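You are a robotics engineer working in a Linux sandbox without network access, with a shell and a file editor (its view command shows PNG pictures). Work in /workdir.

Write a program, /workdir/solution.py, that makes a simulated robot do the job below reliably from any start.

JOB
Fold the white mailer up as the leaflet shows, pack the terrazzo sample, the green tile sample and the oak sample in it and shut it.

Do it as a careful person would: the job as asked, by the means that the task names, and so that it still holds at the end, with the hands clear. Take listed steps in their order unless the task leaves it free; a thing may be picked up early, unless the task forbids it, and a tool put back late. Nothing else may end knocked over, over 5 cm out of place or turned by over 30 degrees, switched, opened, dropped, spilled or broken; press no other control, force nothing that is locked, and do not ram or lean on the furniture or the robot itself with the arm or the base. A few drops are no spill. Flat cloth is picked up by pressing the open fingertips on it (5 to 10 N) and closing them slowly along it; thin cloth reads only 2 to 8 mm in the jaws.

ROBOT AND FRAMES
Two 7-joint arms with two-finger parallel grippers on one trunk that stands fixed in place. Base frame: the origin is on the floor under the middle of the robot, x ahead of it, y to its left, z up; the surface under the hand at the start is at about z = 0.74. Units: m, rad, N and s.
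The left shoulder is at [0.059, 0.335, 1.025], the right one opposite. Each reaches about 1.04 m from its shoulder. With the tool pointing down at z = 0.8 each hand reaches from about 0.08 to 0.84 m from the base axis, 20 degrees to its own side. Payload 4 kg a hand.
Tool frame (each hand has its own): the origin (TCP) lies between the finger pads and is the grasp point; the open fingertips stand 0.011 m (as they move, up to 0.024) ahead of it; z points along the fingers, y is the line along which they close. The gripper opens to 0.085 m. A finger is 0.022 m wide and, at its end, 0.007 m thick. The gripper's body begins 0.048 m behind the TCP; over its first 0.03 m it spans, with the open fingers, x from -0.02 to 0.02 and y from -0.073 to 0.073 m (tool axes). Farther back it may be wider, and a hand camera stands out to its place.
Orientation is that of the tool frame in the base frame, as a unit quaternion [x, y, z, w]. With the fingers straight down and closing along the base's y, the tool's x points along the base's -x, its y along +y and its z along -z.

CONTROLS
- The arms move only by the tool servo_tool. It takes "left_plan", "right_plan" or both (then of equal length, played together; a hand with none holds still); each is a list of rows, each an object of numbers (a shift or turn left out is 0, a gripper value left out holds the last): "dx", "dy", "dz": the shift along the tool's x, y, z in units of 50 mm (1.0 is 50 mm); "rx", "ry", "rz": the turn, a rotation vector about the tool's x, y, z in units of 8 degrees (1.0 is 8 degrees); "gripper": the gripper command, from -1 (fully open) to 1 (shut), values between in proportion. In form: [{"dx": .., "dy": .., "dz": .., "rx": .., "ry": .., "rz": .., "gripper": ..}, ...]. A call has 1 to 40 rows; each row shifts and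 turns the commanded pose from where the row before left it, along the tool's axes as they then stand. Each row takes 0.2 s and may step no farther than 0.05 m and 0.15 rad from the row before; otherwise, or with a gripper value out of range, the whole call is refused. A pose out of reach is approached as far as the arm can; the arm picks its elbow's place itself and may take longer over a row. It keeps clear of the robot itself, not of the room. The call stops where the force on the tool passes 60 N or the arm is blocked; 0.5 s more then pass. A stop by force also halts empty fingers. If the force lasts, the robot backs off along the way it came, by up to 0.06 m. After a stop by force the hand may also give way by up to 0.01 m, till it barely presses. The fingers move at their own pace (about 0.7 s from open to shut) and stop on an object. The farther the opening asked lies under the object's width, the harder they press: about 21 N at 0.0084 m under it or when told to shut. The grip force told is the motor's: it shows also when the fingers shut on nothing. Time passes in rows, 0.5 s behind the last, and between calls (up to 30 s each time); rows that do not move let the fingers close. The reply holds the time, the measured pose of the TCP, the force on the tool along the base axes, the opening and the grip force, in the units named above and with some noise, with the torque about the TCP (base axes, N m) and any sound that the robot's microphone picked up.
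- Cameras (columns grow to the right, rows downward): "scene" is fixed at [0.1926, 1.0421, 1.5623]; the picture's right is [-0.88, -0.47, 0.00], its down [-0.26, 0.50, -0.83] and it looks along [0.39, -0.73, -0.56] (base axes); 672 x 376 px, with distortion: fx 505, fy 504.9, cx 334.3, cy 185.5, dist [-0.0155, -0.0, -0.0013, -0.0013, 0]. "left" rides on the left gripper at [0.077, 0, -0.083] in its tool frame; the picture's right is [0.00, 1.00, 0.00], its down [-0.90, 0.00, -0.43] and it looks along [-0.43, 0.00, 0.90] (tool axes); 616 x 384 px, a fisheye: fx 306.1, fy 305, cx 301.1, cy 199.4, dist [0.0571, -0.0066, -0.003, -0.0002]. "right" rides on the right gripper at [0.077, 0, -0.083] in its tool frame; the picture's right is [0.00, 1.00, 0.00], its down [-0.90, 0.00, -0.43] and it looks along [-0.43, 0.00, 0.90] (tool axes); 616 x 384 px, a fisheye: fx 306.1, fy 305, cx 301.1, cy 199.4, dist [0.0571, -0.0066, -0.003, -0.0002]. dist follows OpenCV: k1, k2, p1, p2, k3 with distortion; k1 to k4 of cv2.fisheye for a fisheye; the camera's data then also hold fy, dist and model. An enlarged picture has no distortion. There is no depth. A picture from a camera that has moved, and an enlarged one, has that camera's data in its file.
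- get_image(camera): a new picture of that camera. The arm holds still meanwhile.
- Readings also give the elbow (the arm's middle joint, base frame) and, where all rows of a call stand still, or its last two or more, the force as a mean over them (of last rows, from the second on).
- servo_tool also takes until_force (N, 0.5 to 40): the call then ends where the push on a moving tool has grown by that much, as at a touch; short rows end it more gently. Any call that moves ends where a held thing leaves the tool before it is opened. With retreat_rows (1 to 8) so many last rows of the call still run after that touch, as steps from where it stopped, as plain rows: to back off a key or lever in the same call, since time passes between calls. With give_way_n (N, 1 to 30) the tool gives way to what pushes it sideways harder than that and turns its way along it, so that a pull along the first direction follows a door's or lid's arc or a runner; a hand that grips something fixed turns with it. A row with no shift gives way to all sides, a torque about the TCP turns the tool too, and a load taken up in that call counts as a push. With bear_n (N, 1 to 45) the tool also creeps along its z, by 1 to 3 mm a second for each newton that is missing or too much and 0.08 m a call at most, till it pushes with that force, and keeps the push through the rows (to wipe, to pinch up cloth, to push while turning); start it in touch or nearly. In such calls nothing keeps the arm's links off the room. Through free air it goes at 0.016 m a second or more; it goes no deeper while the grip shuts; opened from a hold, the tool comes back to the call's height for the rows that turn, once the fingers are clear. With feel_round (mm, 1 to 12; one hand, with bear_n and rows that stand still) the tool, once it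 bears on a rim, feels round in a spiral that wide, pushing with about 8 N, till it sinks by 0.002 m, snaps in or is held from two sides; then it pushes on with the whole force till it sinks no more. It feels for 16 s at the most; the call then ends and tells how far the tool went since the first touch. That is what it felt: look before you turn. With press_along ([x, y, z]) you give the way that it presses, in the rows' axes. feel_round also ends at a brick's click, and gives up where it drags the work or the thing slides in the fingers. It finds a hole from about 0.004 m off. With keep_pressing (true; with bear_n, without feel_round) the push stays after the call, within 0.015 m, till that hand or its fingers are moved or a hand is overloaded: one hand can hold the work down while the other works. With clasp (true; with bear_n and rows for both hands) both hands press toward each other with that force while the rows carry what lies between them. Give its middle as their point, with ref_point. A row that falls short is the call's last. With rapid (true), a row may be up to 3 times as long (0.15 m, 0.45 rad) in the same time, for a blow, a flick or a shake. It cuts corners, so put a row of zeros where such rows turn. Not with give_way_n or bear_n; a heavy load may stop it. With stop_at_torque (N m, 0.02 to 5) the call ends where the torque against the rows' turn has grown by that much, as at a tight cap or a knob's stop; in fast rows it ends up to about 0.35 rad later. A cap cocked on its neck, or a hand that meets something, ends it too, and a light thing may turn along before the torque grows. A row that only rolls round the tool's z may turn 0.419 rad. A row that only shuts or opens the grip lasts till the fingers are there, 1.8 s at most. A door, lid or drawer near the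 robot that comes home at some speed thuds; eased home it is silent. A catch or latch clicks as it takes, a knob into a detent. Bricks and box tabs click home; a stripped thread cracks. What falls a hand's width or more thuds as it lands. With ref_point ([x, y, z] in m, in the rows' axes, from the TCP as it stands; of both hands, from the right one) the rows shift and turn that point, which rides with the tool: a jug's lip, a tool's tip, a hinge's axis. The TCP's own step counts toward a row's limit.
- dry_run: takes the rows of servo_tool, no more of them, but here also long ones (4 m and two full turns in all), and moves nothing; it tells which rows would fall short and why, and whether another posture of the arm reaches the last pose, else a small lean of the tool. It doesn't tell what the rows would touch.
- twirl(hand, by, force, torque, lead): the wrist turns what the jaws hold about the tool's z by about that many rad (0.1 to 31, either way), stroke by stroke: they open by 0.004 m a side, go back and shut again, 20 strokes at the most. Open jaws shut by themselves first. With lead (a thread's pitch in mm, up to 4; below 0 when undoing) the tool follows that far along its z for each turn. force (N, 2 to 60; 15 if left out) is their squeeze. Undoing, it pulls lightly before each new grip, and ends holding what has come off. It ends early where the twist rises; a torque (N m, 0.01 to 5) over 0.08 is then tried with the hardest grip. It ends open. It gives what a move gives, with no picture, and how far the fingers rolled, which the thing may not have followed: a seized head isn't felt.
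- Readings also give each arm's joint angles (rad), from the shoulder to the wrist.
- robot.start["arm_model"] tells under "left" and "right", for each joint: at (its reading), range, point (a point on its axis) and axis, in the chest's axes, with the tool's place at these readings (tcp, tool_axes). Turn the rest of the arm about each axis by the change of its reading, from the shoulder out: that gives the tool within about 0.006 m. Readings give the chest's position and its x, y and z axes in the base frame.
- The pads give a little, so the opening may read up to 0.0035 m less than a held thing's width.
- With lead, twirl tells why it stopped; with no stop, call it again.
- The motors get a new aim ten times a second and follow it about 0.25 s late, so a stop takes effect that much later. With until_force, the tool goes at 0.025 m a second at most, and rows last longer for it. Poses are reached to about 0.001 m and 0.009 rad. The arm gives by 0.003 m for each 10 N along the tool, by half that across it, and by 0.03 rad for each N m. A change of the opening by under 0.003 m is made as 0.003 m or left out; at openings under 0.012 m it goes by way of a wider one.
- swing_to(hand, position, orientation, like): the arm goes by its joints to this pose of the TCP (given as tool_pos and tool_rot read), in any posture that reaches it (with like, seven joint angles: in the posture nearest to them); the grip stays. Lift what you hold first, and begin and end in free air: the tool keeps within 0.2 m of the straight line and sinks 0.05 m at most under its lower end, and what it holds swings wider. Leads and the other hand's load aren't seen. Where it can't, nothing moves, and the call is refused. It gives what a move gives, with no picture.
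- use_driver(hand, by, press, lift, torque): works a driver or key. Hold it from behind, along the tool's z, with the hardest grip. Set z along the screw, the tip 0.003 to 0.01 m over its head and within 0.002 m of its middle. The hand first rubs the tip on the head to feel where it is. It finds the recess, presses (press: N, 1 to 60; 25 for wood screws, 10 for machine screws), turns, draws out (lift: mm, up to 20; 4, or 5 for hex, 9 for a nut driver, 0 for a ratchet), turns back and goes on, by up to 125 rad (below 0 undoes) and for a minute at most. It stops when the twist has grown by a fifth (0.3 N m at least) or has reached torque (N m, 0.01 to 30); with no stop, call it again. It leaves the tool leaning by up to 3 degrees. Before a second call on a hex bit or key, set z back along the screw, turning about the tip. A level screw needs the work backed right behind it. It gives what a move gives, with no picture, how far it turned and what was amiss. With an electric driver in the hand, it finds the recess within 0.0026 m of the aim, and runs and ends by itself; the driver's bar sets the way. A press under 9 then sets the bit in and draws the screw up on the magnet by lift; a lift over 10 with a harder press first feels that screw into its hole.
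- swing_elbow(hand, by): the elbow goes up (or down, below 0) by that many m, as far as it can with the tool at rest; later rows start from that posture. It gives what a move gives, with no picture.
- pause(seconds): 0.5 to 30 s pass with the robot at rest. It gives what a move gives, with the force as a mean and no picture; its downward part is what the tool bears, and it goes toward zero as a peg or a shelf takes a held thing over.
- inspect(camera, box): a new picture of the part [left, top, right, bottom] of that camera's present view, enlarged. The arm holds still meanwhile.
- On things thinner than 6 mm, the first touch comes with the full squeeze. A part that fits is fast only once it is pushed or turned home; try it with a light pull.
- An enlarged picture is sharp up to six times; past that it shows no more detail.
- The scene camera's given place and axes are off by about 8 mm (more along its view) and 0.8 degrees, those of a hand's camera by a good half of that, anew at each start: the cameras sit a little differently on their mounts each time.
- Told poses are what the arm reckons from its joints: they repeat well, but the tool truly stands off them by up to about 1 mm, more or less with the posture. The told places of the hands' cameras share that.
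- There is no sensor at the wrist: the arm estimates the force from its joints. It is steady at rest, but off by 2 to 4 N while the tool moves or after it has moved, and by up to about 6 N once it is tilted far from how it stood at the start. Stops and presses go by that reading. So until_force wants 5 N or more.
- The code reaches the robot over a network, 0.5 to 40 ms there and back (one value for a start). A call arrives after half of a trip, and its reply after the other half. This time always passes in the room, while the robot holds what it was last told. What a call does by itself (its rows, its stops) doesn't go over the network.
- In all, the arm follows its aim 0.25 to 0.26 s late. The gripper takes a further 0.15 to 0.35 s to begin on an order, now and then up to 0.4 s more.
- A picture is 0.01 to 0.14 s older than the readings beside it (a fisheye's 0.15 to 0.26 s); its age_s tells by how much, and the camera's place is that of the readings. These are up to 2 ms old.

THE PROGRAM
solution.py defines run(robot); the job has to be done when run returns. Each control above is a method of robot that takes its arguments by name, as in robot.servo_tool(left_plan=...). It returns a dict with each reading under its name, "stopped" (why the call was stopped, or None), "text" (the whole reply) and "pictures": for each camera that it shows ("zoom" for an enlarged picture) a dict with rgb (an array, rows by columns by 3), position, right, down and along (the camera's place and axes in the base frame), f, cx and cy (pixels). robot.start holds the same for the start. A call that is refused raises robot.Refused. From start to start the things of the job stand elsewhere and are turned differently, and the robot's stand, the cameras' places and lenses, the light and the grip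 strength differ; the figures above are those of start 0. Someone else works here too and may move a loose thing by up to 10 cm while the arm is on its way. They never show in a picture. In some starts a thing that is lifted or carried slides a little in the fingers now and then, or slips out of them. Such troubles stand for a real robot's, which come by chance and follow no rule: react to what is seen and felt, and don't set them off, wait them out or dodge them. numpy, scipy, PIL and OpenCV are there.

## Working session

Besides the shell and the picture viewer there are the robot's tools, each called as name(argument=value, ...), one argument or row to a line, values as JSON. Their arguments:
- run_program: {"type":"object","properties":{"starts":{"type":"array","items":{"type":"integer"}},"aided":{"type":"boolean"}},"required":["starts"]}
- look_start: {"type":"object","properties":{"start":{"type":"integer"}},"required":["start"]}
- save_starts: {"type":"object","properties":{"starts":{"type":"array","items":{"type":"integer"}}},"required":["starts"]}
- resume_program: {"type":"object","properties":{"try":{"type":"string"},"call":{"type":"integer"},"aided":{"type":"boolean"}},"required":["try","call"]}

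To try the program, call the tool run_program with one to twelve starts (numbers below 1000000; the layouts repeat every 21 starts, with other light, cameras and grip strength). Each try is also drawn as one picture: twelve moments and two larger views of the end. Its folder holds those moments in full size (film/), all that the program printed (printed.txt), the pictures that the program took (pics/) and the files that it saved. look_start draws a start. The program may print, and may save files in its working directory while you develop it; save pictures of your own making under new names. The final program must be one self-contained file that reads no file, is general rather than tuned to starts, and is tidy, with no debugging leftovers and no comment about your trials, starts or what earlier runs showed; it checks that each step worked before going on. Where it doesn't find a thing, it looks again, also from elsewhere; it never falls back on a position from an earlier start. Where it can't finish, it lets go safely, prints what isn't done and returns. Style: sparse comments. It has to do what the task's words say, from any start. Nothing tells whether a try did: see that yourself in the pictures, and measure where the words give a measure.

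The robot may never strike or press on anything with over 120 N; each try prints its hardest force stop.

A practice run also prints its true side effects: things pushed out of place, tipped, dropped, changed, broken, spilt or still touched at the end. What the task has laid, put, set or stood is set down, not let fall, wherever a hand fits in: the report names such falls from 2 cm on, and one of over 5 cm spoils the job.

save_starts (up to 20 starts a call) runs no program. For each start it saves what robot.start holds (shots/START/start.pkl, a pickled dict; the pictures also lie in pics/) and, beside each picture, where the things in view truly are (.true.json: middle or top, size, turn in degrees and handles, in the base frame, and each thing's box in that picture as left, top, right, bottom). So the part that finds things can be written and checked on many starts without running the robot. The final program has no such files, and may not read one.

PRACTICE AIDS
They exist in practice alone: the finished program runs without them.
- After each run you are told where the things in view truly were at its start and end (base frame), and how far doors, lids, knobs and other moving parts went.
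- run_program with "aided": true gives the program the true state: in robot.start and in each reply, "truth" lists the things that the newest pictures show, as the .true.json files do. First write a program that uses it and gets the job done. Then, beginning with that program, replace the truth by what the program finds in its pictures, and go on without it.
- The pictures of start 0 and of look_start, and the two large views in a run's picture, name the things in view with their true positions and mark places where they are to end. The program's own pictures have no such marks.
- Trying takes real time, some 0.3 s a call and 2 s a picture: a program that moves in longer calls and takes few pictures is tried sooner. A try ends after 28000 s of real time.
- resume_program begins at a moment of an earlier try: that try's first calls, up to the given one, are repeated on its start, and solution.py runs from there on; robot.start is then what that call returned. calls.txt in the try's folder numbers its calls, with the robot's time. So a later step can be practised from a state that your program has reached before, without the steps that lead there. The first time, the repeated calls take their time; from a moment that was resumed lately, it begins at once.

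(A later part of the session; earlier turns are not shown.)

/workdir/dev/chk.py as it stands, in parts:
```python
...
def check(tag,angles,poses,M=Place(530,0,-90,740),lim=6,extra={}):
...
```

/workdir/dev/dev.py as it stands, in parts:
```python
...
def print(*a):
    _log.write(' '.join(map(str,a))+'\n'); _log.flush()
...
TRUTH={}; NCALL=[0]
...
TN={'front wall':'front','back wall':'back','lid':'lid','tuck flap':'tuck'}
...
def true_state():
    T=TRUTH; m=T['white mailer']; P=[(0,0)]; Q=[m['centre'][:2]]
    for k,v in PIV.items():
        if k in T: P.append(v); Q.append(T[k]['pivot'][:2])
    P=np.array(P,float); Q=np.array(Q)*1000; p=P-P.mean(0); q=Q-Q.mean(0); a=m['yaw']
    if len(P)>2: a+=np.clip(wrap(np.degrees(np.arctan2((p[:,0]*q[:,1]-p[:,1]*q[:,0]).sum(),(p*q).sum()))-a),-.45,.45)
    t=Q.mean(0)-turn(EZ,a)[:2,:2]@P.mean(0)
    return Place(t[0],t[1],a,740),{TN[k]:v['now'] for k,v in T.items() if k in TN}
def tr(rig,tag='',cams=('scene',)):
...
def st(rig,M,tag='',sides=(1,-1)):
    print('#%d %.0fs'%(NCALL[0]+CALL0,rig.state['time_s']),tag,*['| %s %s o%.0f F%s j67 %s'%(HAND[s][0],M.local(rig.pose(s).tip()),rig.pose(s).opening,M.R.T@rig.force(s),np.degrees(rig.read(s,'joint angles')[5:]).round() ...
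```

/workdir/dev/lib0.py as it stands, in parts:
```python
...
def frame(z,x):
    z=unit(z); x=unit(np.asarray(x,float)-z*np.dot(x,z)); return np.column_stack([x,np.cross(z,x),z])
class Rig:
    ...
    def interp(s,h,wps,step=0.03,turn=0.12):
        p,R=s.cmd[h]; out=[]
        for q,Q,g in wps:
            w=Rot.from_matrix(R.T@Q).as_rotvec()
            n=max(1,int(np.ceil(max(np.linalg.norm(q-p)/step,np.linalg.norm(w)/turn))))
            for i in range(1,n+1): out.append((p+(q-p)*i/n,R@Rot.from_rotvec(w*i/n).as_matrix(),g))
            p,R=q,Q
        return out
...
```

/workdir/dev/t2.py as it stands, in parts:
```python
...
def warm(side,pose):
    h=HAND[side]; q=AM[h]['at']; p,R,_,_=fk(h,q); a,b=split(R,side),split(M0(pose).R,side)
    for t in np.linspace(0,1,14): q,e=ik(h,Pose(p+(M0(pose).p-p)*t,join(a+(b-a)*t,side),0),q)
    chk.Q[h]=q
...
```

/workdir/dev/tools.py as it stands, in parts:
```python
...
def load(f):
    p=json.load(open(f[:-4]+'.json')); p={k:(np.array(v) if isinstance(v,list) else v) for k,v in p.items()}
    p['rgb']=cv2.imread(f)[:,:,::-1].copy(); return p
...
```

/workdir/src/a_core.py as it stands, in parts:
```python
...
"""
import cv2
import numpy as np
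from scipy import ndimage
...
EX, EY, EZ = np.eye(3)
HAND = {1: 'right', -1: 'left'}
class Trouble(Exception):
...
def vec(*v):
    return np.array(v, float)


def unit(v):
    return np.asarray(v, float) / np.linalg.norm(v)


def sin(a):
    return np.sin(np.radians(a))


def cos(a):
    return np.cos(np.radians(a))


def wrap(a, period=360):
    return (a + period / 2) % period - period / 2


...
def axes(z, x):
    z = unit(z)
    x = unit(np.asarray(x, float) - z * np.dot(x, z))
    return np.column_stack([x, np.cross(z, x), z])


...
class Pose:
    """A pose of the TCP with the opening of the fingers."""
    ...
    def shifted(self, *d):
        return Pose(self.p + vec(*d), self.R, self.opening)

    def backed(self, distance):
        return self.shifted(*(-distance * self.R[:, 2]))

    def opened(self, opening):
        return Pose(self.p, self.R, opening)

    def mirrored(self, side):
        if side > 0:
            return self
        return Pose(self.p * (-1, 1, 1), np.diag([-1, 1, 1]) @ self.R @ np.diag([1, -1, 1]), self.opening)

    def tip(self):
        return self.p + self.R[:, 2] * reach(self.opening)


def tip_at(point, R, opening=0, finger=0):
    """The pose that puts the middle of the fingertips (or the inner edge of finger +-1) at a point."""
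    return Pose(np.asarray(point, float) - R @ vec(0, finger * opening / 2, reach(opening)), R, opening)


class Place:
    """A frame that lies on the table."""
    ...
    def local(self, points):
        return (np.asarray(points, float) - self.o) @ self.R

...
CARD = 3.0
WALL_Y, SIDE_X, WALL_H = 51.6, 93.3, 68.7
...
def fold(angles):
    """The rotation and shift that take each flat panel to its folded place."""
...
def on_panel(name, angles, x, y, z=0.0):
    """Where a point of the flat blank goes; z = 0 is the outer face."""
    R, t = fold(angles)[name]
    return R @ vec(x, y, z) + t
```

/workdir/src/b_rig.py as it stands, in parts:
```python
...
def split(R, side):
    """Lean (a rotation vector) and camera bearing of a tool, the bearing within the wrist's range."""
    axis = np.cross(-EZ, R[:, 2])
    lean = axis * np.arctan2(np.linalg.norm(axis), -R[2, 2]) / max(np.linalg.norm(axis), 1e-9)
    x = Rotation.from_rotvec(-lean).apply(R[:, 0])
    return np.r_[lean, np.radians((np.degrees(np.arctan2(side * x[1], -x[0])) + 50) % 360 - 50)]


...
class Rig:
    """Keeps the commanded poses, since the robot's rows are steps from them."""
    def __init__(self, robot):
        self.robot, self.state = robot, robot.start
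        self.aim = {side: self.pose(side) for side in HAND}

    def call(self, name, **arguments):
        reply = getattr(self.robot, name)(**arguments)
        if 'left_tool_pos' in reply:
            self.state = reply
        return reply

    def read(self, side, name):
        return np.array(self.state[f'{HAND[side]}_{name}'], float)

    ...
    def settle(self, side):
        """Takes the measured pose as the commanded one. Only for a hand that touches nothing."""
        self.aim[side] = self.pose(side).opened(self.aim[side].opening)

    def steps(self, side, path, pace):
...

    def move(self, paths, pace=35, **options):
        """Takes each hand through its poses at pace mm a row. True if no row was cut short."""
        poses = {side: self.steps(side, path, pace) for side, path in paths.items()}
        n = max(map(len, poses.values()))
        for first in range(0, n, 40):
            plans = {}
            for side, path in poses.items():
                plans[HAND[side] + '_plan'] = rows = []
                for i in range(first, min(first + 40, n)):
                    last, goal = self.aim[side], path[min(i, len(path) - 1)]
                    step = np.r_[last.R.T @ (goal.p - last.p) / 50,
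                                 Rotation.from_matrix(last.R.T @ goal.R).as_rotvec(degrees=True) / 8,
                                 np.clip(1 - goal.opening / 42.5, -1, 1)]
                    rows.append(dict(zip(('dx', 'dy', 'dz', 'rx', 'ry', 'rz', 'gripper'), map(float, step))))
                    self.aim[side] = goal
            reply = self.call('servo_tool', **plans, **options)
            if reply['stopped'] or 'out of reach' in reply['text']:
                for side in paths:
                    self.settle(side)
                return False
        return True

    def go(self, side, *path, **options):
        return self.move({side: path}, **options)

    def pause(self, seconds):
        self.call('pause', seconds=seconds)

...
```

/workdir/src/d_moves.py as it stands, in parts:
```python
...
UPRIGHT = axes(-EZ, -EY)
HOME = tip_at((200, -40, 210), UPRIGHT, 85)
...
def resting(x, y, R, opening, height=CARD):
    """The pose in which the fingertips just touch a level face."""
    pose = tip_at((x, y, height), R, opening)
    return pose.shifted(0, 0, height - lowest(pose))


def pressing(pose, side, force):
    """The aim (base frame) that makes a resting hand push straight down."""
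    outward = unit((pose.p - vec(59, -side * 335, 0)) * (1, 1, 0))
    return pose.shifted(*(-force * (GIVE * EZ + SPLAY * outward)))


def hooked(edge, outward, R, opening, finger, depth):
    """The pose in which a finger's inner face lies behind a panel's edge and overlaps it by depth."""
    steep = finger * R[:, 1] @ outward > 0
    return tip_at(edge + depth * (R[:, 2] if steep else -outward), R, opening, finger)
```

```bash
cd /workdir; python3 - <<'E'
import re
s=open('src/b_rig.py').read()
a=s.index('    def move(self'); b=s.index('    def go(self')
s=s[:a]+'''    def rows(self, side, poses):
        rows = []
        for goal in poses:
            last, self.aim[side] = self.aim[side], goal
            step = np.r_[last.R.T @ (goal.p - last.p) / 50,
                         Rotation.from_matrix(last.R.T @ goal.R).as_rotvec(degrees=True) / 8,
                         np.clip(1 - goal.opening / 42.5, -1, 1)]
            rows.append(dict(zip(('dx', 'dy', 'dz', 'rx', 'ry', 'rz', 'gripper'), map(float, step))))
        return rows

    def move(self, paths, pace=35, carrying=False, **options):
        """Takes each hand through its poses at pace mm a row. False if it was stopped on the way."""
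        poses = {side: self.steps(side, path, pace) for side, path in paths.items()}
        while any(poses.values()):
            n = max(map(len, poses.values()))
            poses = {side: path + [(path or [self.aim[side]])[-1]] * (n - len(path)) for side, path in poses.items()}
            plans = {HAND[side] + '_plan': self.rows(side, path[:40]) for side, path in poses.items()}
            reply = self.call('servo_tool', **plans, **options)
            if not reply['stopped'] and 'out of reach' not in reply['text']:
                poses = {side: path[40:] for side, path in poses.items()}
                continue
            for side in paths:
                self.settle(side)
            # Card that slides off half open fingers also counts as a lost load.
            if carrying or 'left the tool' not in str(reply['stopped']):
                return False
            row = min(int(re.findall(r'row (\\d+)', reply['stopped'] + ' row 40')[0]), 40, n)
            poses = {side: self.steps(side, path[row - 1:], 45) for side, path in poses.items()}
        return True

'''+s[b:]
s=s.replace("""        self.aim = {side: self.pose(side) for side in HAND}
""","""        self.aim = {side: self.pose(side) for side in HAND}
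        self.clicks = 0
""").replace("""        if 'left_tool_pos' in reply:""","""        self.clicks += len(re.findall(r'heard:.*click', reply['text']))
        if 'left_tool_pos' in reply:""")
open('src/b_rig.py','w').write(s)
s=open('src/a_core.py').read()
s=s.replace("import cv2\n","import re\nfrom contextlib import contextmanager\n\nimport cv2\n")
s+='''

def riding(pose, name, angles):
    """Where a pose that is fixed to a panel of the flat blank goes."""
    R, t = fold(angles)[name]
    return Pose(R @ pose.p + t, R @ pose.R, pose.opening)


def sweep(start, end, step):
    return np.linspace(start, end, max(2, int(np.ceil(abs(end - start) / step)) + 1))
'''
open('src/a_core.py','w').write(s)
E
cat > src/e_steps.py <<'E'


ON_FLAP = resting(200, 0, axes((-.2, 0, -1), -EY), 0)
ON_WALL = resting(87.5, -15, axes((-.3, 0, -1), -EY), 0, 72.3)


class Job:
    def __init__(self, robot):
        self.rig = Rig(robot)
        self.eyes = Eyes(self.rig)
        self.M, self.angles = None, {}

    def look(self):
        self.M, self.angles = self.eyes.mailer()

    def go(self, side, *poses, **options):
        """Poses are given for the right hand, in the mailer's frame."""
        if not self.rig.go(side, *[self.M(pose.mirrored(side)) for pose in poses], **options):
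            raise Trouble(f'the {HAND[side]} hand was stopped')

    def both(self, *poses, **options):
        if not self.rig.move({side: [self.M(pose.mirrored(side)) for pose in poses] for side in HAND}, **options):
            raise Trouble('the hands were stopped')

    def press(self, side, pose, force, above=130):
        self.go(side, pose.shifted(0, 0, above), pose.shifted(0, 0, min(above, 5)))
        self.rig.go(side, pressing(self.M(pose.mirrored(side)), side, force), pace=5)

    def release(self, side, pose, above=130):
        self.go(side, pose.shifted(0, 0, 4), pace=6)
        self.go(side, pose.shifted(0, 0, above), HOME)

    @contextmanager
    def holding(self, side, pose, force, above=130):
        self.press(side, pose, force, above)
        yield
        self.release(side, pose, above)

    def raise_front(self):
        R = axes((-.3, sin(25), -cos(25)), -EX)

        def at(a, out=0):
            outward = vec(0, -cos(a), sin(a))
            return hooked(on_panel('front', {'front': a}, 55, -120.3) + out * outward, outward, R, 40, -1, 12)

        with self.holding(-1, resting(20, 30, axes((-.2, 0, -1), EY), 0), 30):
            self.go(1, at(0, 8).shifted(0, 0, 100), at(0, 8))
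            self.go(1, *[at(a, -4) for a in sweep(0, 30, 10)], pace=5)
            self.go(1, *[at(a) for a in sweep(40, 152, 7)], pace=8)
            self.note('front')  #dev
            self.rig.pause(8)
            self.go(1, *[at(a) for a in sweep(145, 75, 10)], at(72).shifted(0, 0, 70), HOME, pace=20)

    @staticmethod
    def behind_wing(a, out=0):
        R, outward = axes((-.25, -.15, -1), EX), vec(0, cos(a), sin(a))
        edge = on_panel('back', {'back': a}, np.interp(a, [105, 135], [103, 94]), 210) + out * outward
        return hooked(edge, outward, R, 85, np.sign(R[1, 1]), np.interp(a, [40, 105, 145], [25, 16, 56]))

    def raise_back(self):
        n = unit((20.5, 59.5, 0))
        R = axes(-EZ * cos(6) - n * sin(6), np.cross(n, EZ))

        def at(a, out):
            edge = on_panel('back', {'back': a}, *(vec(105, 205.1, 0) + out * n)[:2])
            return tip_at(edge, R, 85, np.sign(R[:, 1] @ n))

        on_base = resting(20, -23, axes((0, .2, -1), -EY), 0)
        self.press(-1, on_base, 35)
        self.go(1, at(0, 7).shifted(-60, -60, 70), at(0, 7).shifted(0, 0, 25), at(0, 7).shifted(0, 0, 6))
        self.go(1, at(0, 7), at(0, -3), pace=3)
        self.go(1, *[at(a, np.interp(a, [36, 65], [-3, -2])) for a in sweep(3, 108, 3)], pace=10)
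        self.note('108')  #dev
        self.rig.pause(3)
        self.go(1, *[at(a, -2) for a in sweep(100, 40, 10)], at(36, 25))
        # The holding hand stays just over the card, or the lid's weight would tip the blank over.
        self.go(-1, on_base.shifted(0, 0, 3), pace=5)
        self.press(-1, ON_FLAP, 40, 3)
        at = self.behind_wing
        self.go(1, at(35, 14))
        self.go(1, *[at(a) for a in sweep(35, 150, 5)], pace=15)
        self.note('back')  #dev
        self.rig.pause(8)
        self.go(1, *[at(a) for a in sweep(145, 65, 8)], at(62).shifted(0, -100, 0), HOME, pace=25)
        self.release(-1, ON_FLAP)

    def fold_ears(self, side):
        R = axes((-sin(62), 0, -cos(62)), EZ)

        def at(end, a):
            off = np.interp(a, [0, 45, 90], [13, 9, 6])
            return tip_at((90 + 28 * cos(a) + off * sin(a), end * (54 - 28 * sin(a) + off * cos(a)), 17), R)

        def between(x, opening):
            return tip_at((x, 0, 17), R, opening)

        with self.holding(-side, ON_FLAP, 40):
            for end in (-1, 1):
                self.go(side, at(end, 0).shifted(50, end * 22, 40 * (end < 0)), at(end, 0).shifted(0, end * 22, 0))
                self.go(side, *[at(end, a) for a in sweep(0, 105, 15)], pace=8)
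                self.go(side, tip_at((150, end * 25, 17), R))
            self.go(side, between(150, 50), between(150, 50), between(97, 50), pace=10)
            self.go(side, between(97, 30))
            self.go(side, between(42, 30), pace=8)
            self.note('ears')  #dev
            self.rig.pause(8)
            self.go(side, between(110, 30), pace=10)
            self.go(side, between(160, 30).shifted(0, 0, 30), HOME)

    def raise_side(self, side):
        def at(a, r):
            lean = np.interp(a, [10, 45, 90], [4, 22, 38])
            R = axes((-sin(lean), 0, -cos(lean)), -EY)
            return tip_at((SIDE_X + r * cos(a), -25, r * sin(a) - .7), R, 60, np.sign(R[0, 1]))

        def lift(top):
            self.go(side, at(0, 152), at(0, 137), pace=3)
            self.go(side, *[at(a, np.interp(a, [15, 25, 45], [137, 136, 131]))
                            for a in [1, 2, 3.5, 5.5, *sweep(8, top, 3)]], pace=10)

        with self.holding(-side, resting(25, -8, axes((-.05, .05, -1), -EY), 0), 25):
            self.go(side, at(0, 152).shifted(0, 0, 60), at(0, 152).shifted(0, 0, 6))
            # The first stroke leaves the edge a little off the table, so that the second gets under it.
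            lift(29)
            self.go(side, at(29, 160), at(3, 153))
            lift(95)
            self.note('side')  #dev
            self.rig.pause(3)
            self.go(side, *[at(a, 131) for a in sweep(90, 50, 10)], at(42, 165), at(42, 165).shifted(20, 0, 60), HOME)

    def straighten_walls(self):
        before = tip_at((30, -90, 50), axes((0, .3, -1), -EY))
        self.go(1, before.shifted(0, 0, 60), before)
        self.go(1, before.shifted(0, 28, 0), pace=5)
        self.go(1, before, before.shifted(0, 0, 100))
        at = self.behind_wing
        self.go(1, at(60, 30).shifted(-100, 0, 60), at(60, 30), at(60))
        self.go(1, *[at(a) for a in sweep(65, 98, 5)], pace=15)
        self.go(1, *[at(a) for a in sweep(95, 75, 5)], at(72, 40), HOME, pace=20)

    def roll_side(self, side):
        def at(x, z):
            return tip_at((x, -3, z), UPRIGHT, 85, -np.sign(UPRIGHT[0, 1]))

        def astride(z, opening):
            return tip_at((90, -3, z), UPRIGHT, opening)

        self.go(side, at(235, 190), at(235, 80))
        self.go(side, *[at(106 + 120 * cos(a), 120 * sin(a)) for a in sweep(40, 90, 10)], pace=15)
        self.go(side, *[at(90 - 52 * sin(a) + np.interp(a, [0, 60, 90], [13, 7, 3]), 72 + 50 * cos(a))
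                        for a in sweep(15, 90, 15)], pace=10)
        self.go(side, at(42, 55), at(47, 35), *[astride(34, w) for w in (85, 72, 60, 50, 40, 32, 25, 20, 15)], pace=6)
        self.note('rolled')  #dev
        self.go(side, *[astride(34, 0)] * 6)
        clicks = self.rig.clicks
        for force in (30, 40, 48):
            self.rig.go(side, pressing(self.M(astride(34, 0).mirrored(side)), side, force), pace=3)
            self.note('F%d' % force)  #dev
            if self.rig.clicks > clicks:
                break
        self.rig.pause(3)
        self.rig.go(side, self.rig.pose(side).opened(0), pace=4)
        self.go(side, *[Pose(self.M.local(self.rig.pose(side).p) * (side, 1, 1), UPRIGHT, 40)] * 4)
        self.go(side, astride(150, 40), HOME)
        return self.rig.clicks > clicks

    def on_tuck(self, lid, tuck, opening):
        """The pose that has the tuck flap between the fingers, from its side."""
        pose = tip_at((52, 250, CARD / 2), axes((-cos(20), -sin(20), 0), EY), opening)
        return riding(pose, 'tuck', {**self.angles, 'lid': lid, 'tuck': tuck})

    def bend_by_tuck(self, side, lid, tuck, dwell):
        """Takes the tuck flap by its side, turns it and the lid to these angles and lets them spring back."""
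        start = vec(self.angles.get('lid', 0), self.angles.get('tuck', 0))
        end = vec(lid, tuck)
        rest = np.where(abs(end - start) > 12, .62 * (end - 12 * np.sign(end)), start)
        self.go(side, self.on_tuck(*start, 60).backed(70), self.on_tuck(*start, 60))
        self.go(side, *[self.on_tuck(*start, 0)] * 5)
        self.go(side, *[self.on_tuck(*(start + (end - start) * t), 0) for t in np.linspace(0, 1, 20)], pace=10)
        self.note('bent')  #dev
        self.rig.pause(dwell)
        self.go(side, *[self.on_tuck(*(end + (rest - end) * t), 0) for t in np.linspace(0, 1, 10)], pace=10)
        self.go(side, *[self.on_tuck(*rest, 36)] * 4, self.on_tuck(*rest, 36).backed(70), HOME)

    def crease_wings(self):
        def at(a, opening):
            pose = tip_at((124, 176, CARD / 2), axes((-1, -.8, 0), EY), opening)
            return riding(pose, ('wing', 1), {**self.angles, ('wing', 1): a})

        self.both(at(0, 50).backed(60), at(0, 50))
        self.both(*[at(0, 0)] * 5)
        self.both(*[at(a, 0) for a in sweep(0, 88, 6)], pace=10)
        self.note('wings')  #dev
        self.rig.pause(5)
        self.both(*[at(a, 0) for a in sweep(88, 48, 8)], pace=10)
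        self.both(*[at(48, 30)] * 4, at(48, 30).backed(60), HOME)

    def lower_lid(self):
        R, back, lid = axes((-.36, 0, -1), EX), self.angles['back'], self.angles['lid']

        def at(wing, t):
            angles = {'back': back + (90 - back) * t, 'lid': lid + (52 - lid) * t, ('wing', 1): wing}
            return tip_at(on_panel(('wing', 1), angles, 117, 186) + 11 * R[:, 0], R)

        self.both(at(40, 0).shifted(25, 0, 40), at(40, 0).shifted(12, 0, 0))
        self.both(*[at(a, 0) for a in sweep(40, 102, 8)], pace=5)
        self.note('wings in')  #dev
        self.both(*[at(102, t) for t in np.linspace(0, 1, 16)], pace=8)
        self.note('lowered')  #dev
        self.rig.pause(5)
        self.both(at(102, 1).shifted(20, 0, 4), pace=5)
        self.both(at(102, 1).shifted(60, 0, 60), HOME)

    def shut(self):
        def at(lid, tuck):
            angles = {'back': 90, 'lid': lid, 'tuck': tuck}
            p, q = on_panel('lid', angles, 0, 184), on_panel('tuck', angles, 0, 256)
            return tip_at((p + q) / 2, axes(np.cross(p - q, EX), EX), np.linalg.norm(p - q))

        lid, tuck = self.angles['back'] + self.angles['lid'] - 90, self.angles['tuck']
        self.go(1, at(lid, tuck).backed(70), at(lid, tuck).backed(10))
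        self.go(1, *[at(lid + (43 - lid) * t, tuck + (122 - tuck) * t) for t in np.linspace(0, 1, 14)], pace=4)
        self.note('squeezed')  #dev
        self.go(1, *[at(a, np.interp(a, [52, 66], [122, 112])) for a in sweep(43, 66, 3)], pace=4)
        self.note('entered')  #dev
        self.go(1, *[at(66, 112).opened(70)] * 3, at(66, 112).opened(70).backed(70))
        self.note('let go')  #dev
        R = axes(-EZ, EX)

        def on_lid(a):
            return tip_at(on_panel('lid', {'back': 90, 'lid': a}, 0, 200) + (0, -6, 0), R)

        self.go(1, on_lid(45).shifted(0, 0, 40), on_lid(45).shifted(0, 0, 40))
        self.go(1, *[on_lid(a) for a in sweep(45, 94, 5)], pace=5)
        self.note('pressed')  #dev
        self.rig.pause(10)
        self.go(1, on_lid(90).shifted(0, 0, 40), pace=5)
        self.go(1, HOME)

    def pack(self, name, level):
        place, width = self.eyes.sample(name)
        side = 1 if place.y < self.M.y else -1
        floor = CARD + 16 * level
        tilt = 15 if level == 0 else 0
        off = 28 if level == 0 else 0
        # Camera outward at the box; the sample may be turned end for end.
        place = Place(place.x, place.y, self.M.yaw + wrap(place.yaw - self.M.yaw, 180), place.z)
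        grip = tip_at((off, 0, 5 + 11 * sin(tilt) / 2), axes((sin(tilt), 0, -cos(tilt)), EX), width)
        wide = Pose(grip.p, grip.R, width + 24)

        def at_table(*poses, **options):
            return self.rig.go(side, *[place(pose.mirrored(side)) for pose in poses], **options)

        at_table(wide.shifted(0, 0, 150), wide)
        at_table(*[grip.opened(width - 9)] * 5)
        print('grip', self.rig.pose(side).opening, self.rig.read(side, 'grip_force'))  #dev
        at_table(grip.opened(width - 9).shifted(0, 0, 130), pace=20, carrying=True)
        down = tip_at((off, -3, max(31, floor + 5)), axes(-EZ, EX), width).opened(width - 9)
        over = down.shifted(0, -8, 125 - down.tip()[2])
        self.go(side, over.shifted(170, -15, 0), over, pace=25, carrying=True)
        self.go(side, down.shifted(0, 0, 25), down, pace=8, carrying=True)
        self.note('down')  #dev
        self.go(side, *[down.opened(width + 7)] * 4)
        self.go(side, down.opened(width + 7).shifted(0, 0, 25), over.opened(width + 7), pace=10)
        self.go(side, HOME)
E
cat > dev/common.py <<'E'
SAMP={'terrazzo':52,'green':50,'oak':52}
class Eyes:
    def __init__(s,rig): s.rig=rig; s.ang={}; s.samples={}
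    def keep(s):
        for k,v in TRUTH.items():
            if k.split()[0] in SAMP: s.samples[k.split()[0]]=v
    def mailer(s):
        tr(s.rig,'look',('scene','left','right')); s.keep(); M,a=true_state(); s.ang.update(a); return M,dict(s.ang)
    def sample(s,name):
        v=s.samples[name]; return Place(v['centre'][0]*1000,v['centre'][1]*1000,v['yaw'],740),SAMP[name]
def note(self,tag):
    st(self.rig,self.M,tag); tr(self.rig,'',NOTECAMS); self.eyes.ang.update({TN[k]:v['now'] for k,v in TRUTH.items() if k in TN})
NOTECAMS=('scene','left','right')
Job.note=note
E
git -C /workdir status >/dev/null 2>&1 || echo nogit
python3 - <<'E'
import json
d=json.load(open('/workdir/shots/8/pics/000_scene.true.json'))
for k in (d if isinstance(d,list) else d['things']):
    if 'sample' in k['name']: print(k)
E
cat > dev/t5.py <<'E'
from t2 import *
import t2
M=Place(500,0,-90,740); t2.M0=M
base={'front':87,'back':83}
for s in (1,-1):
    base.update({('front ear',s):90,('back ear',s):90,('outer',s):90,('top',s):83,('inner',s):97})
J=Job.__new__(Job); J.angles=base
H=ON_WALL.mirrored(-1); warm(-1,H)
for la,ta,o in ((5,0,60),(-20,0,0),(-45,0,0),(-20,60,0),(-20,100,0),(-20,110,0)):
    P=J.on_tuck(la,ta,o)
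    if o: warm(1,P)
    check('la%d ta%d'%(la,ta),{**base,'lid':la,'tuck':ta},{1:P,-1:H},M)
for a,o in ((0,50),(40,0),(70,0),(88,0),(48,30)):
    A={**base,'lid':-20,'tuck':60,('wing',1):a,('wing',-1):a}
    P=riding(tip_at((124, 176, CARD / 2), axes((-1, -.8, 0), EY), o),('wing',1),A)
    if a==0: warm(1,P); warm(-1,P.mirrored(-1))
    check('w%d'%a,A,{1:P,-1:P.mirrored(-1)},M)
H=ON_FLAP.mirrored(-1); warm(-1,H)
for a in (60,100,120,135,145,150):
    P=Job.behind_wing(a)
    if a==60: warm(1,P)
    check('b%d'%a,{'front':85,'back':min(a,142),'lid':max(0,a-142)*1.5},{1:P},M)
E
cd dev; python3 t5.py | sed 's/pad.1.\(outer\|top\|inner\)L [0-9.]* //g'
```

```text
nogit
{'name': 'terrazzo sample', 'centre': [0.824, -0.17, 0.748], 'size': [0.1, 0.052, 0.016], 'yaw': 51.0, 'tilt': 0, 'foot_top_z': [0.74, 0.756], 'box': [359, 224, 391, 265]}
{'name': 'green tile sample', 'centre': [0.622, -0.301, 0.748], 'size': [0.105, 0.05, 0.016], 'yaw': 170.0, 'tilt': 0, 'foot_top_z': [0.74, 0.756], 'box': [288, 300, 335, 327]}
{'name': 'oak sample', 'centre': [0.793, 0.312, 0.748], 'size': [0.11, 0.052, 0.016], 'yaw': 171.0, 'tilt': 0, 'foot_top_z': [0.74, 0.756], 'box': [302, 113, 336, 130]}
la5 ta0 r[j4 92 j6 44 j7 113] l[j4 102 j6 36 j7 144] hands 111 arm 252
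la-20 ta0 r[j4 67 j6 68 j7 86] pad+1/tuck -1.5 bk+1/tuck 5.0 pad-1/tuck -1.5 bk-1/tuck 5.0 l[j4 102 j6 36 j7 144] hands 158 arm 285
la-45 ta0 r[j4 36 j6 88 j7 57] pad+1/tuck -1.5 bk+1/tuck 5.0 pad-1/tuck -1.5 bk-1/tuck 5.0 l[j4 102 j6 36 j7 144] hands 193 arm 328
la-20 ta60 r[j4 100 j6 23 j7 141] pad+1/tuck -1.5 bk+1/tuck 5.0 pad-1/tuck -1.5 bk-1/tuck 5.0 l[j4 102 j6 36 j7 144] hands 132 arm 275
la-20 ta100 r[j4 110 j6 6 j7 163] pad+1/tuck -1.5 bk+1/tuck 5.0 pad-1/tuck -1.5 bk-1/tuck 5.0 l[j4 102 j6 36 j7 144] hands 125 arm 282
la-20 ta110 r[j4 110 j6 7 j7 163] pad+1/tuck -1.5 bk+1/tuck 5.0 pad-1/tuck -1.5 bk-1/tuck 5.0 l[j4 102 j6 36 j7 144] hands 125 arm 286
w0 r[j4 64 j6 74 j7 80] l[j4 64 j6 77 j7 86] hands 234 arm 489
w40 r[j4 103 j6 30 j7 55] pad+1/wingR -1.5 bk+1/wingR 5.0 pad-1/wingR -1.5 bk-1/wingR 5.0 l[j4 103 j6 33 j7 67] pad+1/wingL -1.5 bk+1/wingL 5.0 pad-1/wingL -1.5 bk-1/wingL 5.0 hands 210 arm 420
w70 r[j4 111 j6 18 j7 -31] pad+1/wingR -1.5 bk+1/wingR 5.0 pad-1/wingR -1.5 bk-1/wingR 5.0 l[j4 111 j6 16 j7 -16] pad+1/wingL -1.5 bk+1/wingL 5.0 pad-1/wingL -1.5 bk-1/wingL 5.0 hands 118 arm 259
w88 r[j4 104 j6 42 j7 -80] pad+1/wingR -1.5 bk+1/wingR 5.0 pad-1/wingR -1.5 bk-1/wingR 5.0 l[j4 104 j6 36 j7 -74] pad+1/wingL -1.5 bk+1/wingL 5.0 pad-1/wingL -1.5 bk-1/wingL 5.0 hands 44 arm 93
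w48 r[j4 106 j6 27 j7 -13] l[j4 106 j6 22 j7 6] hands 179 arm 381
b60 r[j4 67 j6 69 j7 -122] pad-1/wingR 0.3
b100 r[j4 89 j6 59 j7 -127] pad-1/wingR -0.8
b120 r[j4 98 j6 51 j7 -130] pad-1/wingR -1.4
b135 r[j4 102 j6 45 j7 -132] pad-1/lid 2.5 pad-1/wingR -1.5
b145 r[j4 104 j6 41 j7 -132] pad-1/lid 1.3 pad-1/wingR -1.5 bk-1/wingR 4.1
b150 r[j4 105 j6 40 j7 -133] pad-1/lid 1.3 pad-1/wingR -1.4 bk-1/wingR -0.9
```

```bash
cd /workdir; python3 - <<'E'
s=open('src/e_steps.py').read()
s=s.replace("axes((sin(tilt), 0, -cos(tilt)), EX), width)","axes((-sin(tilt), 0, -cos(tilt)), -EX), width)").replace("max(31, floor + 5)), axes(-EZ, EX), width)","max(31, floor + 5)), axes(-EZ, -EX), width)").replace("# Camera outward at the box; the","# The")
open('src/e_steps.py','w').write(s)
E
cat > dev/x9.py <<'E'
def run(robot):
    J=Job(robot); J.look(); rig=J.rig
    J.raise_side(-1); J.look()
    with J.holding(1,ON_WALL,15):
        print('click',J.roll_side(-1)); print(rig.state['text']); J.look()
        J.bend_by_tuck(-1,-45,0,4)
    J.look()
    for i,n in enumerate(SAMP):
        J.pack(n,i); J.look(); print({k:(v['centre'],v['yaw'],v['tilt']) for k,v in J.eyes.samples.items()})
    with J.holding(-1,ON_WALL,15):
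        J.bend_by_tuck(1,-22,108,8)
    J.look()
    J.crease_wings(); J.look()
    J.lower_lid(); J.look()
    J.shut(); J.look(); rig.pause(20); J.look()
E
dev/b x9.py 250
```

```text
(no output)
```

resume_program(
  try="runs/026_start8",
  call=250,
  aided=true,
)

```text
start 8: the program crashed; ended at 480 s after 82 calls; force stops 0; side effects: sm brick is still touched; picture: runs/027_start8/film.png
truly, at the start (base frame, m): white mailer middle [0.545, 0.001, 0.741], turned -82.0 degrees; terrazzo sample middle [0.824, -0.17, 0.748], turned 51.0 degrees; white mailer inside top [0.549, 0.001, 0.743], turned -82.0 degrees; green tile sample middle [0.622, -0.301, 0.748], turned 170.0 degrees; oak sample middle [0.793, 0.312, 0.748], turned 171.0 degrees; white mailer right inner wall middle [0.575, -0.2, 0.741], turned to -0.0 degrees (shut 90.0, open 0.0); white mailer right wall top middle [0.569, -0.163, 0.741], turned to -0.0 degrees (shut 90.0, open 0.0); white mailer right front ear middle [0.478, -0.123, 0.741], turned to -0.0 degrees (shut 90.0, open 0.0); white mailer right outer wall middle [0.564, -0.126, 0.741], turned to -0.0 degrees (shut 90.0, open 0.0); white mailer left front ear middle [0.445, 0.1, 0.741], turned to -0.0 degrees (shut 90.0, open 0.0); white mailer left inner wall middle [0.516, 0.201, 0.741], turned to -0.0 degrees (shut 90.0, open 0.0); white mailer left wall top middle [0.521, 0.165, 0.741], turned to -0.0 degrees (shut 90.0, open 0.0); white mailer left outer wall middle [0.526, 0.127, 0.741], turned to -0.0 degrees (shut 90.0, open 0.0); white mailer right back ear middle [0.645, -0.098, 0.741], turned to 0.0 degrees (shut 90.0, open 0.0); white mailer front wall middle [0.46, -0.012, 0.741],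 turned to -0.0 degrees (shut 90.0, open 0.0); white mailer left back ear middle [0.612, 0.124, 0.741], turned to 0.0 degrees (shut 90.0, open 0.0)
truly, at the end (base frame, m): white mailer middle [0.455, 0.176, 0.791], turned -167.0 degrees; terrazzo sample middle [0.506, -0.009, 0.748], turned 94.0 degrees; white mailer inside top [0.455, 0.173, 0.787], turned -167.0 degrees; green tile sample middle [0.336, 0.171, 0.866], turned -167.0 degrees; oak sample middle [0.793, 0.312, 0.748], turned 171.0 degrees; white mailer right front ear middle [0.372, 0.131, 0.826], turned to 89.5 degrees (shut 90.0, open 0.0); white mailer right outer wall middle [0.371, 0.122, 0.799], turned to 89.6 degrees (shut 90.0, open 0.0); white mailer right inner wall middle [0.379, 0.122, 0.8], turned to 96.6 degrees (shut 90.0, open 0.0); white mailer front wall middle [0.459, 0.156, 0.849], turned to 90.9 degrees (shut 90.0, open 0.0); white mailer right wall top middle [0.382, 0.09, 0.808], turned to 82.7 degrees (shut 90.0, open 0.0); white mailer left front ear middle [0.548, 0.173, 0.827], turned to 88.5 degrees (shut 90.0, open 0.0); white mailer back wall middle [0.466, 0.13, 0.75], turned to 90.5 degrees (shut 90.0, open 0.0); white mailer right lid wing middle [0.38, 0.026, 0.758], turned to 1.1 degrees (shut 90.0, open 0.0); white mailer left outer wall middle [0.579, 0.205, 0.792], turned to 0.2 degrees (shut 90.0, open 0.0); white mailer left back ear middle [0.553, 0.159, 0.772], turned to 86.2 degrees (shut 90.0, open 0.0); white mailer lid middle [0.485, 0.05, 0.759], turned to -16.4 degrees (shut 90.0, open 0.0)
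truly, parts that move: white mailer right inner wall turns from 90 (shut) to 0 (open) degrees: -0 at the start, -0 to 110.4 on the way, 96.6 at the end; white mailer right wall top turns from 90 (shut) to 0 (open) degrees: -0 at the start, -0 to 83.5 on the way, 82.7 at the end; white mailer right front ear turns from 90 (shut) to 0 (open) degrees: -0 at the start, -0 to 90.1 on the way, 89.5 at the end; white mailer right outer wall turns from 90 (shut) to 0 (open) degrees: -0 at the start, -0 to 90.4 on the way, 89.6 at the end; white mailer left front ear turns from 90 (shut) to 0 (open) degrees: -0 at the start, -0 to 89.2 on the way, 88.5 at the end; white mailer left inner wall turns from 90 (shut) to 0 (open) degrees: -0 at the start, -1.6 to 14.7 on the way, -1.3 at the end; white mailer left wall top turns from 90 (shut) to 0 (open) degrees: -0 at the start, -0.3 to 19.6 on the way, 4.8 at the end; white mailer left outer wall turns from 90 (shut) to 0 (open) degrees: -0 at the start, -0.2 to 11.1 on the way, 0.2 at the end
Traceback (most recent call last):
  File "solution.py", line 633, in run
    J.pack(n,i); J.look(); print({k:(v['centre'],v['yaw'],v['tilt']) for k,v in J.eyes.samples.items()})
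    ~~~~~~^^^^^
  File "solution.py", line 561, in pack
    self.go(side, over.shifted(170, -15, 0), over, pace=25, carrying=True)
    ~~~~~~~^^^^^^^^^^^^^^^^^^^^^^^^^^^^^^^^^^^^^^^^^^^^^^^^^^^^^^^^^^^^^^^
  File "solution.py", line 320, in go
    raise Trouble(f'the {HAND[side]} hand was stopped')
<run_path>.Trouble: the right hand was stopped
```

```bash
cd /workdir; dev/l 's/ \[0.5.*//; s/beL=.. //; s/feL=.. //; s/beR=.. //; s/feR=.. //'
```

```text
#253 look T: back=86 front=89 innerR=97 wingR=1 outerR=90 topR=82
#261 371s side | r [27.2 -7.4  2.9] o0 F[ 2.6 -2.  25.2] j67 [ 57 107] | l [-57.7 -24.5 149.8] o60 F[-2.3 -2.6  3.8] j67 [ 27 136]
#264  T: back=88 front=88 lid=4 innerR=97 outerR=90 topR=82
#271 look T: back=88 front=90 innerL=-2 topL=4 innerR=97 wingR=1 outerR=90 topR=82
#277 398s rolled | r [ 89.7 -14.7  72.3] o0 F[ 1.7 -0.6 15.5] j67 [ 54 123] | l [-88.8  -2.4  34.6] o15 F[ 2.8 -0.2  1.2] j67 [ 53 111]
#280  T: back=88 front=88 topL=5 innerR=96 wingR=1 outerR=90 topR=83
#282 402s F30 | r [ 89.7 -14.6  72.3] o0 F[ 1.7  0.1 15.1] j67 [ 54 123] | l [-88.5  -0.   32.5] o3 F[-1.4  0.9 28.1] j67 [ 52 111]
#285  T: back=88 front=91 topL=5 innerR=96 wingR=1 outerR=90 topR=83
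#286 402s F40 | r [ 89.7 -14.6  72.3] o0 F[ 1.6  0.1 14.9] j67 [ 54 123] | l [-88.4  -0.1  29.2] o3 F[-0.3  1.9 33.1] j67 [ 51 110]
#289  T: back=88 front=91 topL=5 innerR=96 wingR=1 outerR=90 topR=83
#290 403s F48 | r [ 89.7 -14.6  72.3] o0 F[ 1.6 -0.1 14.7] j67 [ 54 123] | l [-88.6  -0.5  25.2] o3 F[ 0.9  2.3 33.8] j67 [ 50 109]
#293  T: back=88 front=91 topL=5 innerR=96 wingR=1 outerR=90 topR=83
click False
time_s: 412.2
left_tool_pos: [0.4451, 0.1904, 0.9611]
left_tool_rot: [-0.051, 0.999, -0.003, 0.003]
left_wrist_force: [-0.7, -2.5, 1.5]
left_torque: [0.26, -0.1, 0.07]
left_opening: 0.0851
left_grip_force: 0.0
left_joint angles: [-0.333, 0.508, -0.995, 1.737, 0.463, 1.147, 2.241]
left_elbow: [0.2461, 0.4029, 1.3951]
right_tool_pos: [0.4998, -0.1015, 0.8353]
right_tool_rot: [-0.05, 0.988, 0.144, -0.005]
right_wrist_force: [-0.1, -1.7, 15.4]
right_torque: [-0.12, -0.01, -0.13]
right_opening: 0.0
right_grip_force: 19.7
right_joint angles: [-0.344, 1.035, -1.208, 1.714, 0.885, 0.939, 2.155]
right_elbow: [0.3949, -0.46, 1.2449]
left joints allow a turn about the tool's z of: [1.571, -5.934]
chest position: [-0.0005, -0.0, 1.0246]
chest axes: [[1.0, 0.0001, 0.0003], [-0.0001, 1.0, 0.0], [-0.0003, 0.0, 1.0]]
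#300 look T: back=88 front=91 lid=3 innerR=96 wingR=1 outerR=90 topR=83 tuck=-1
#303 422s bent | r [ 87.9 -15.2  72.3] o0 F[ 1.   0.2 14.9] j67 [ 54 124] | l [-52.  150.6 162. ] o3 F[-4.2 -4.9  5.5] j67 [76 64]
#306  T: back=83 front=91 lid=-38 innerR=96 wingR=1 outerR=90 topR=83 tuck=-3
#314 look T: back=89 front=92 innerL=-1 topL=5 innerR=96 wingR=1 outerR=90 topR=83
grip 52.0 23.6
#319 456s down | r [29.9 -2.3 29. ] o52 F[ 0.2  0.5 -2.6] j67 [57 30] | l [-199.3  -40.   209.5] o85 F[ 1.7 -0.5  1.9] j67 [ 67 129]
#322  T: back=90 front=91 lid=-20 innerR=97 wingR=1 outerR=90 topR=83 tuck=1 [0.447, 0.206, 0.769] -166.0 33
#328 look T: back=90 front=91 innerL=-1 topL=5 lid=-16 innerR=97 outerR=90 topR=83 [0.455, 0.176, 0.791] -167.0 75
{'terrazzo': ([0.506, -0.009, 0.748], 94.0, 0), 'green': ([0.622, -0.301, 0.748], 170.0, 0), 'oak': ([0.793, 0.312, 0.748], 171.0, 0)}
grip 49.9 23.6
   !! call 332 servo_tool None ['right hand out of reach, approached as far as the arm can: row 26 (row 26: the arm would meet the other arm; short by 0.02 m and 0.0 rad)']
```

```bash
cd /workdir; ls runs/027_start8/film runs/027_start8/pics | tr '\n' ' ' | sed 's/[0-9a-z_]*.json//g' | cut -c1-900; sed -n '312,335p' runs/027_start8/calls.txt | tr '\n' ';'
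```

```text
runs/027_start8/film: 00_312s.png 01_329s.png 02_349s.png 03_371s.png 04_382s.png 05_398s.png 06_402s.png 07_403s.png 08_422s.png 09_439s.png 10_464s.png 11_480s.png  runs/027_start8/pics:  294_right.png  295_scene.png  296_left.png  297_right.png  307_scene.png  308_left.png  309_right.png  314_scene.png  315_left.png  316_right.png  323_scene.png  324_left.png  325_right.png  328_scene.png  329_left.png  330_right.png  332_scene.png  333_left.png  334_right.png  336_scene.png  337_left.png  338_right.png  343_scene.png  344_left.png  345_right.png  349_scene.png  350_left.png  351_right.png  357_scene.png  358_left.png  359_right.png  365_scene.png  366_left.png  367_right.png  371_scene.png  372_left.png  373_right.png 
312 438.7 s get_image;313 438.7 s get_image;314 438.7 s get_image;315 443.8 s servo_tool;316 445.9 s servo_tool;317 448.5 s servo_tool;318 453.0 s servo_tool;319 456.1 s servo_tool;320 456.1 s get_image;321 456.2 s get_image;322 456.2 s get_image;323 457.9 s servo_tool;324 460.8 s servo_tool;325 463.9 s servo_tool;326 463.9 s get_image;327 463.9 s get_image;328 463.9 s get_image;329 470.4 s servo_tool;330 472.5 s servo_tool;331 474.4 s servo_tool;332 480.1 s servo_tool;
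```

View /workdir/runs/027_start8/film.png

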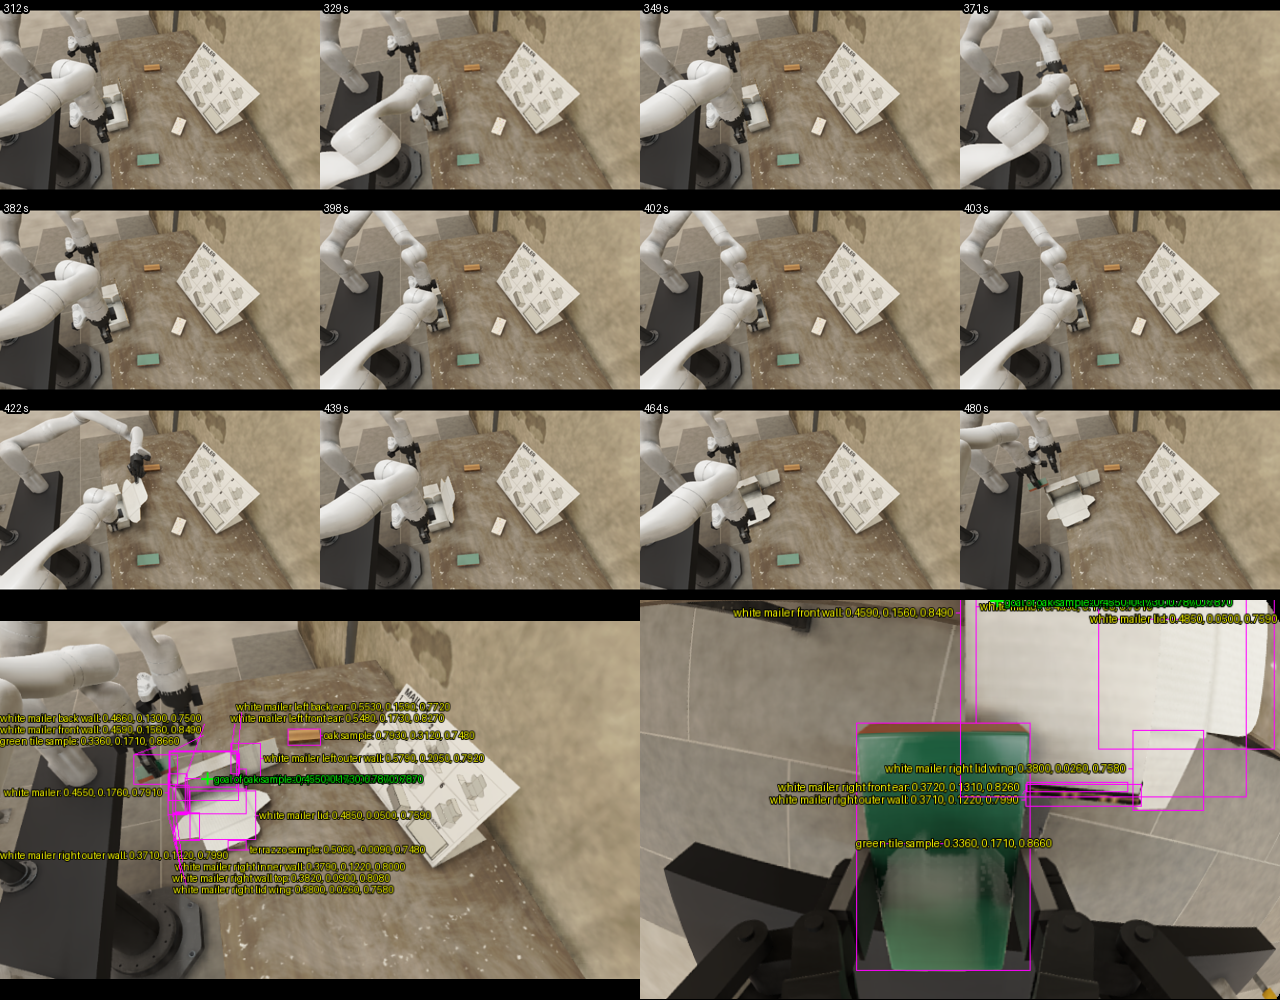

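```bash
cd /workdir
python3 - <<'E'
s=open('src/e_steps.py').read()
a=s.index("        def lift(top):"); b=s.index("    def straighten_walls")
s=s[:a]+'''        with self.holding(-side, resting(25, -8, axes((-.05, .05, -1), -EY), 0), 25):
            self.go(side, at(0, 152).shifted(0, 0, 60), at(0, 152).shifted(0, 0, 6))
            self.go(side, at(0, 152), at(0, 137), pace=3)
            self.note('preload')  #dev
            # The flap curls at its top crease first, so the arc shrinks.
            self.go(side, *[at(a, 143 * cos(a) - 6) for a in [1, 2, 3.5, 5.5, *sweep(8, 26, 2)]], pace=10)
            self.note('26')  #dev
            self.go(side, *[at(a, np.interp(a, [26, 50], [122, 116])) for a in sweep(29, 100, 3)], pace=10)
            self.note('side')  #dev
            self.rig.pause(3)
            self.go(side, *[at(a, 116) for a in sweep(95, 45, 10)], at(38, 165), at(38, 165).shifted(20, 0, 60), HOME)

'''+s[b:]
s=s.replace("at(106 + 120 * cos(a), 120 * sin(a))","at(106 + 120 * cos(a), 112 * sin(a))")
s=s.replace("self.go(side, over.shifted(170, -15, 0), over, pace=25, carrying=True)","""here = self.M.local(self.rig.aim[side].p) * (side, 1, 1)
        wide_of = over.shifted(max(here[0], 290) - off, 0, 0)
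        self.go(side, wide_of.shifted(0, here[1] + 11, 0), wide_of.shifted(0, -15, 0), over, pace=25, carrying=True)""")
s=s.replace("at_table(wide.shifted(0, 0, 150), wide)","self.rig.go(side, self.rig.aim[side].shifted(0, 0, 60))\n        at_table(wide.shifted(0, 0, 260), wide)")
open('src/e_steps.py','w').write(s)
E
sed -i "s/; print(rig.state\['text'\])//" dev/x9.py; dev/b x9.py 250
```

```text
(no output)
```

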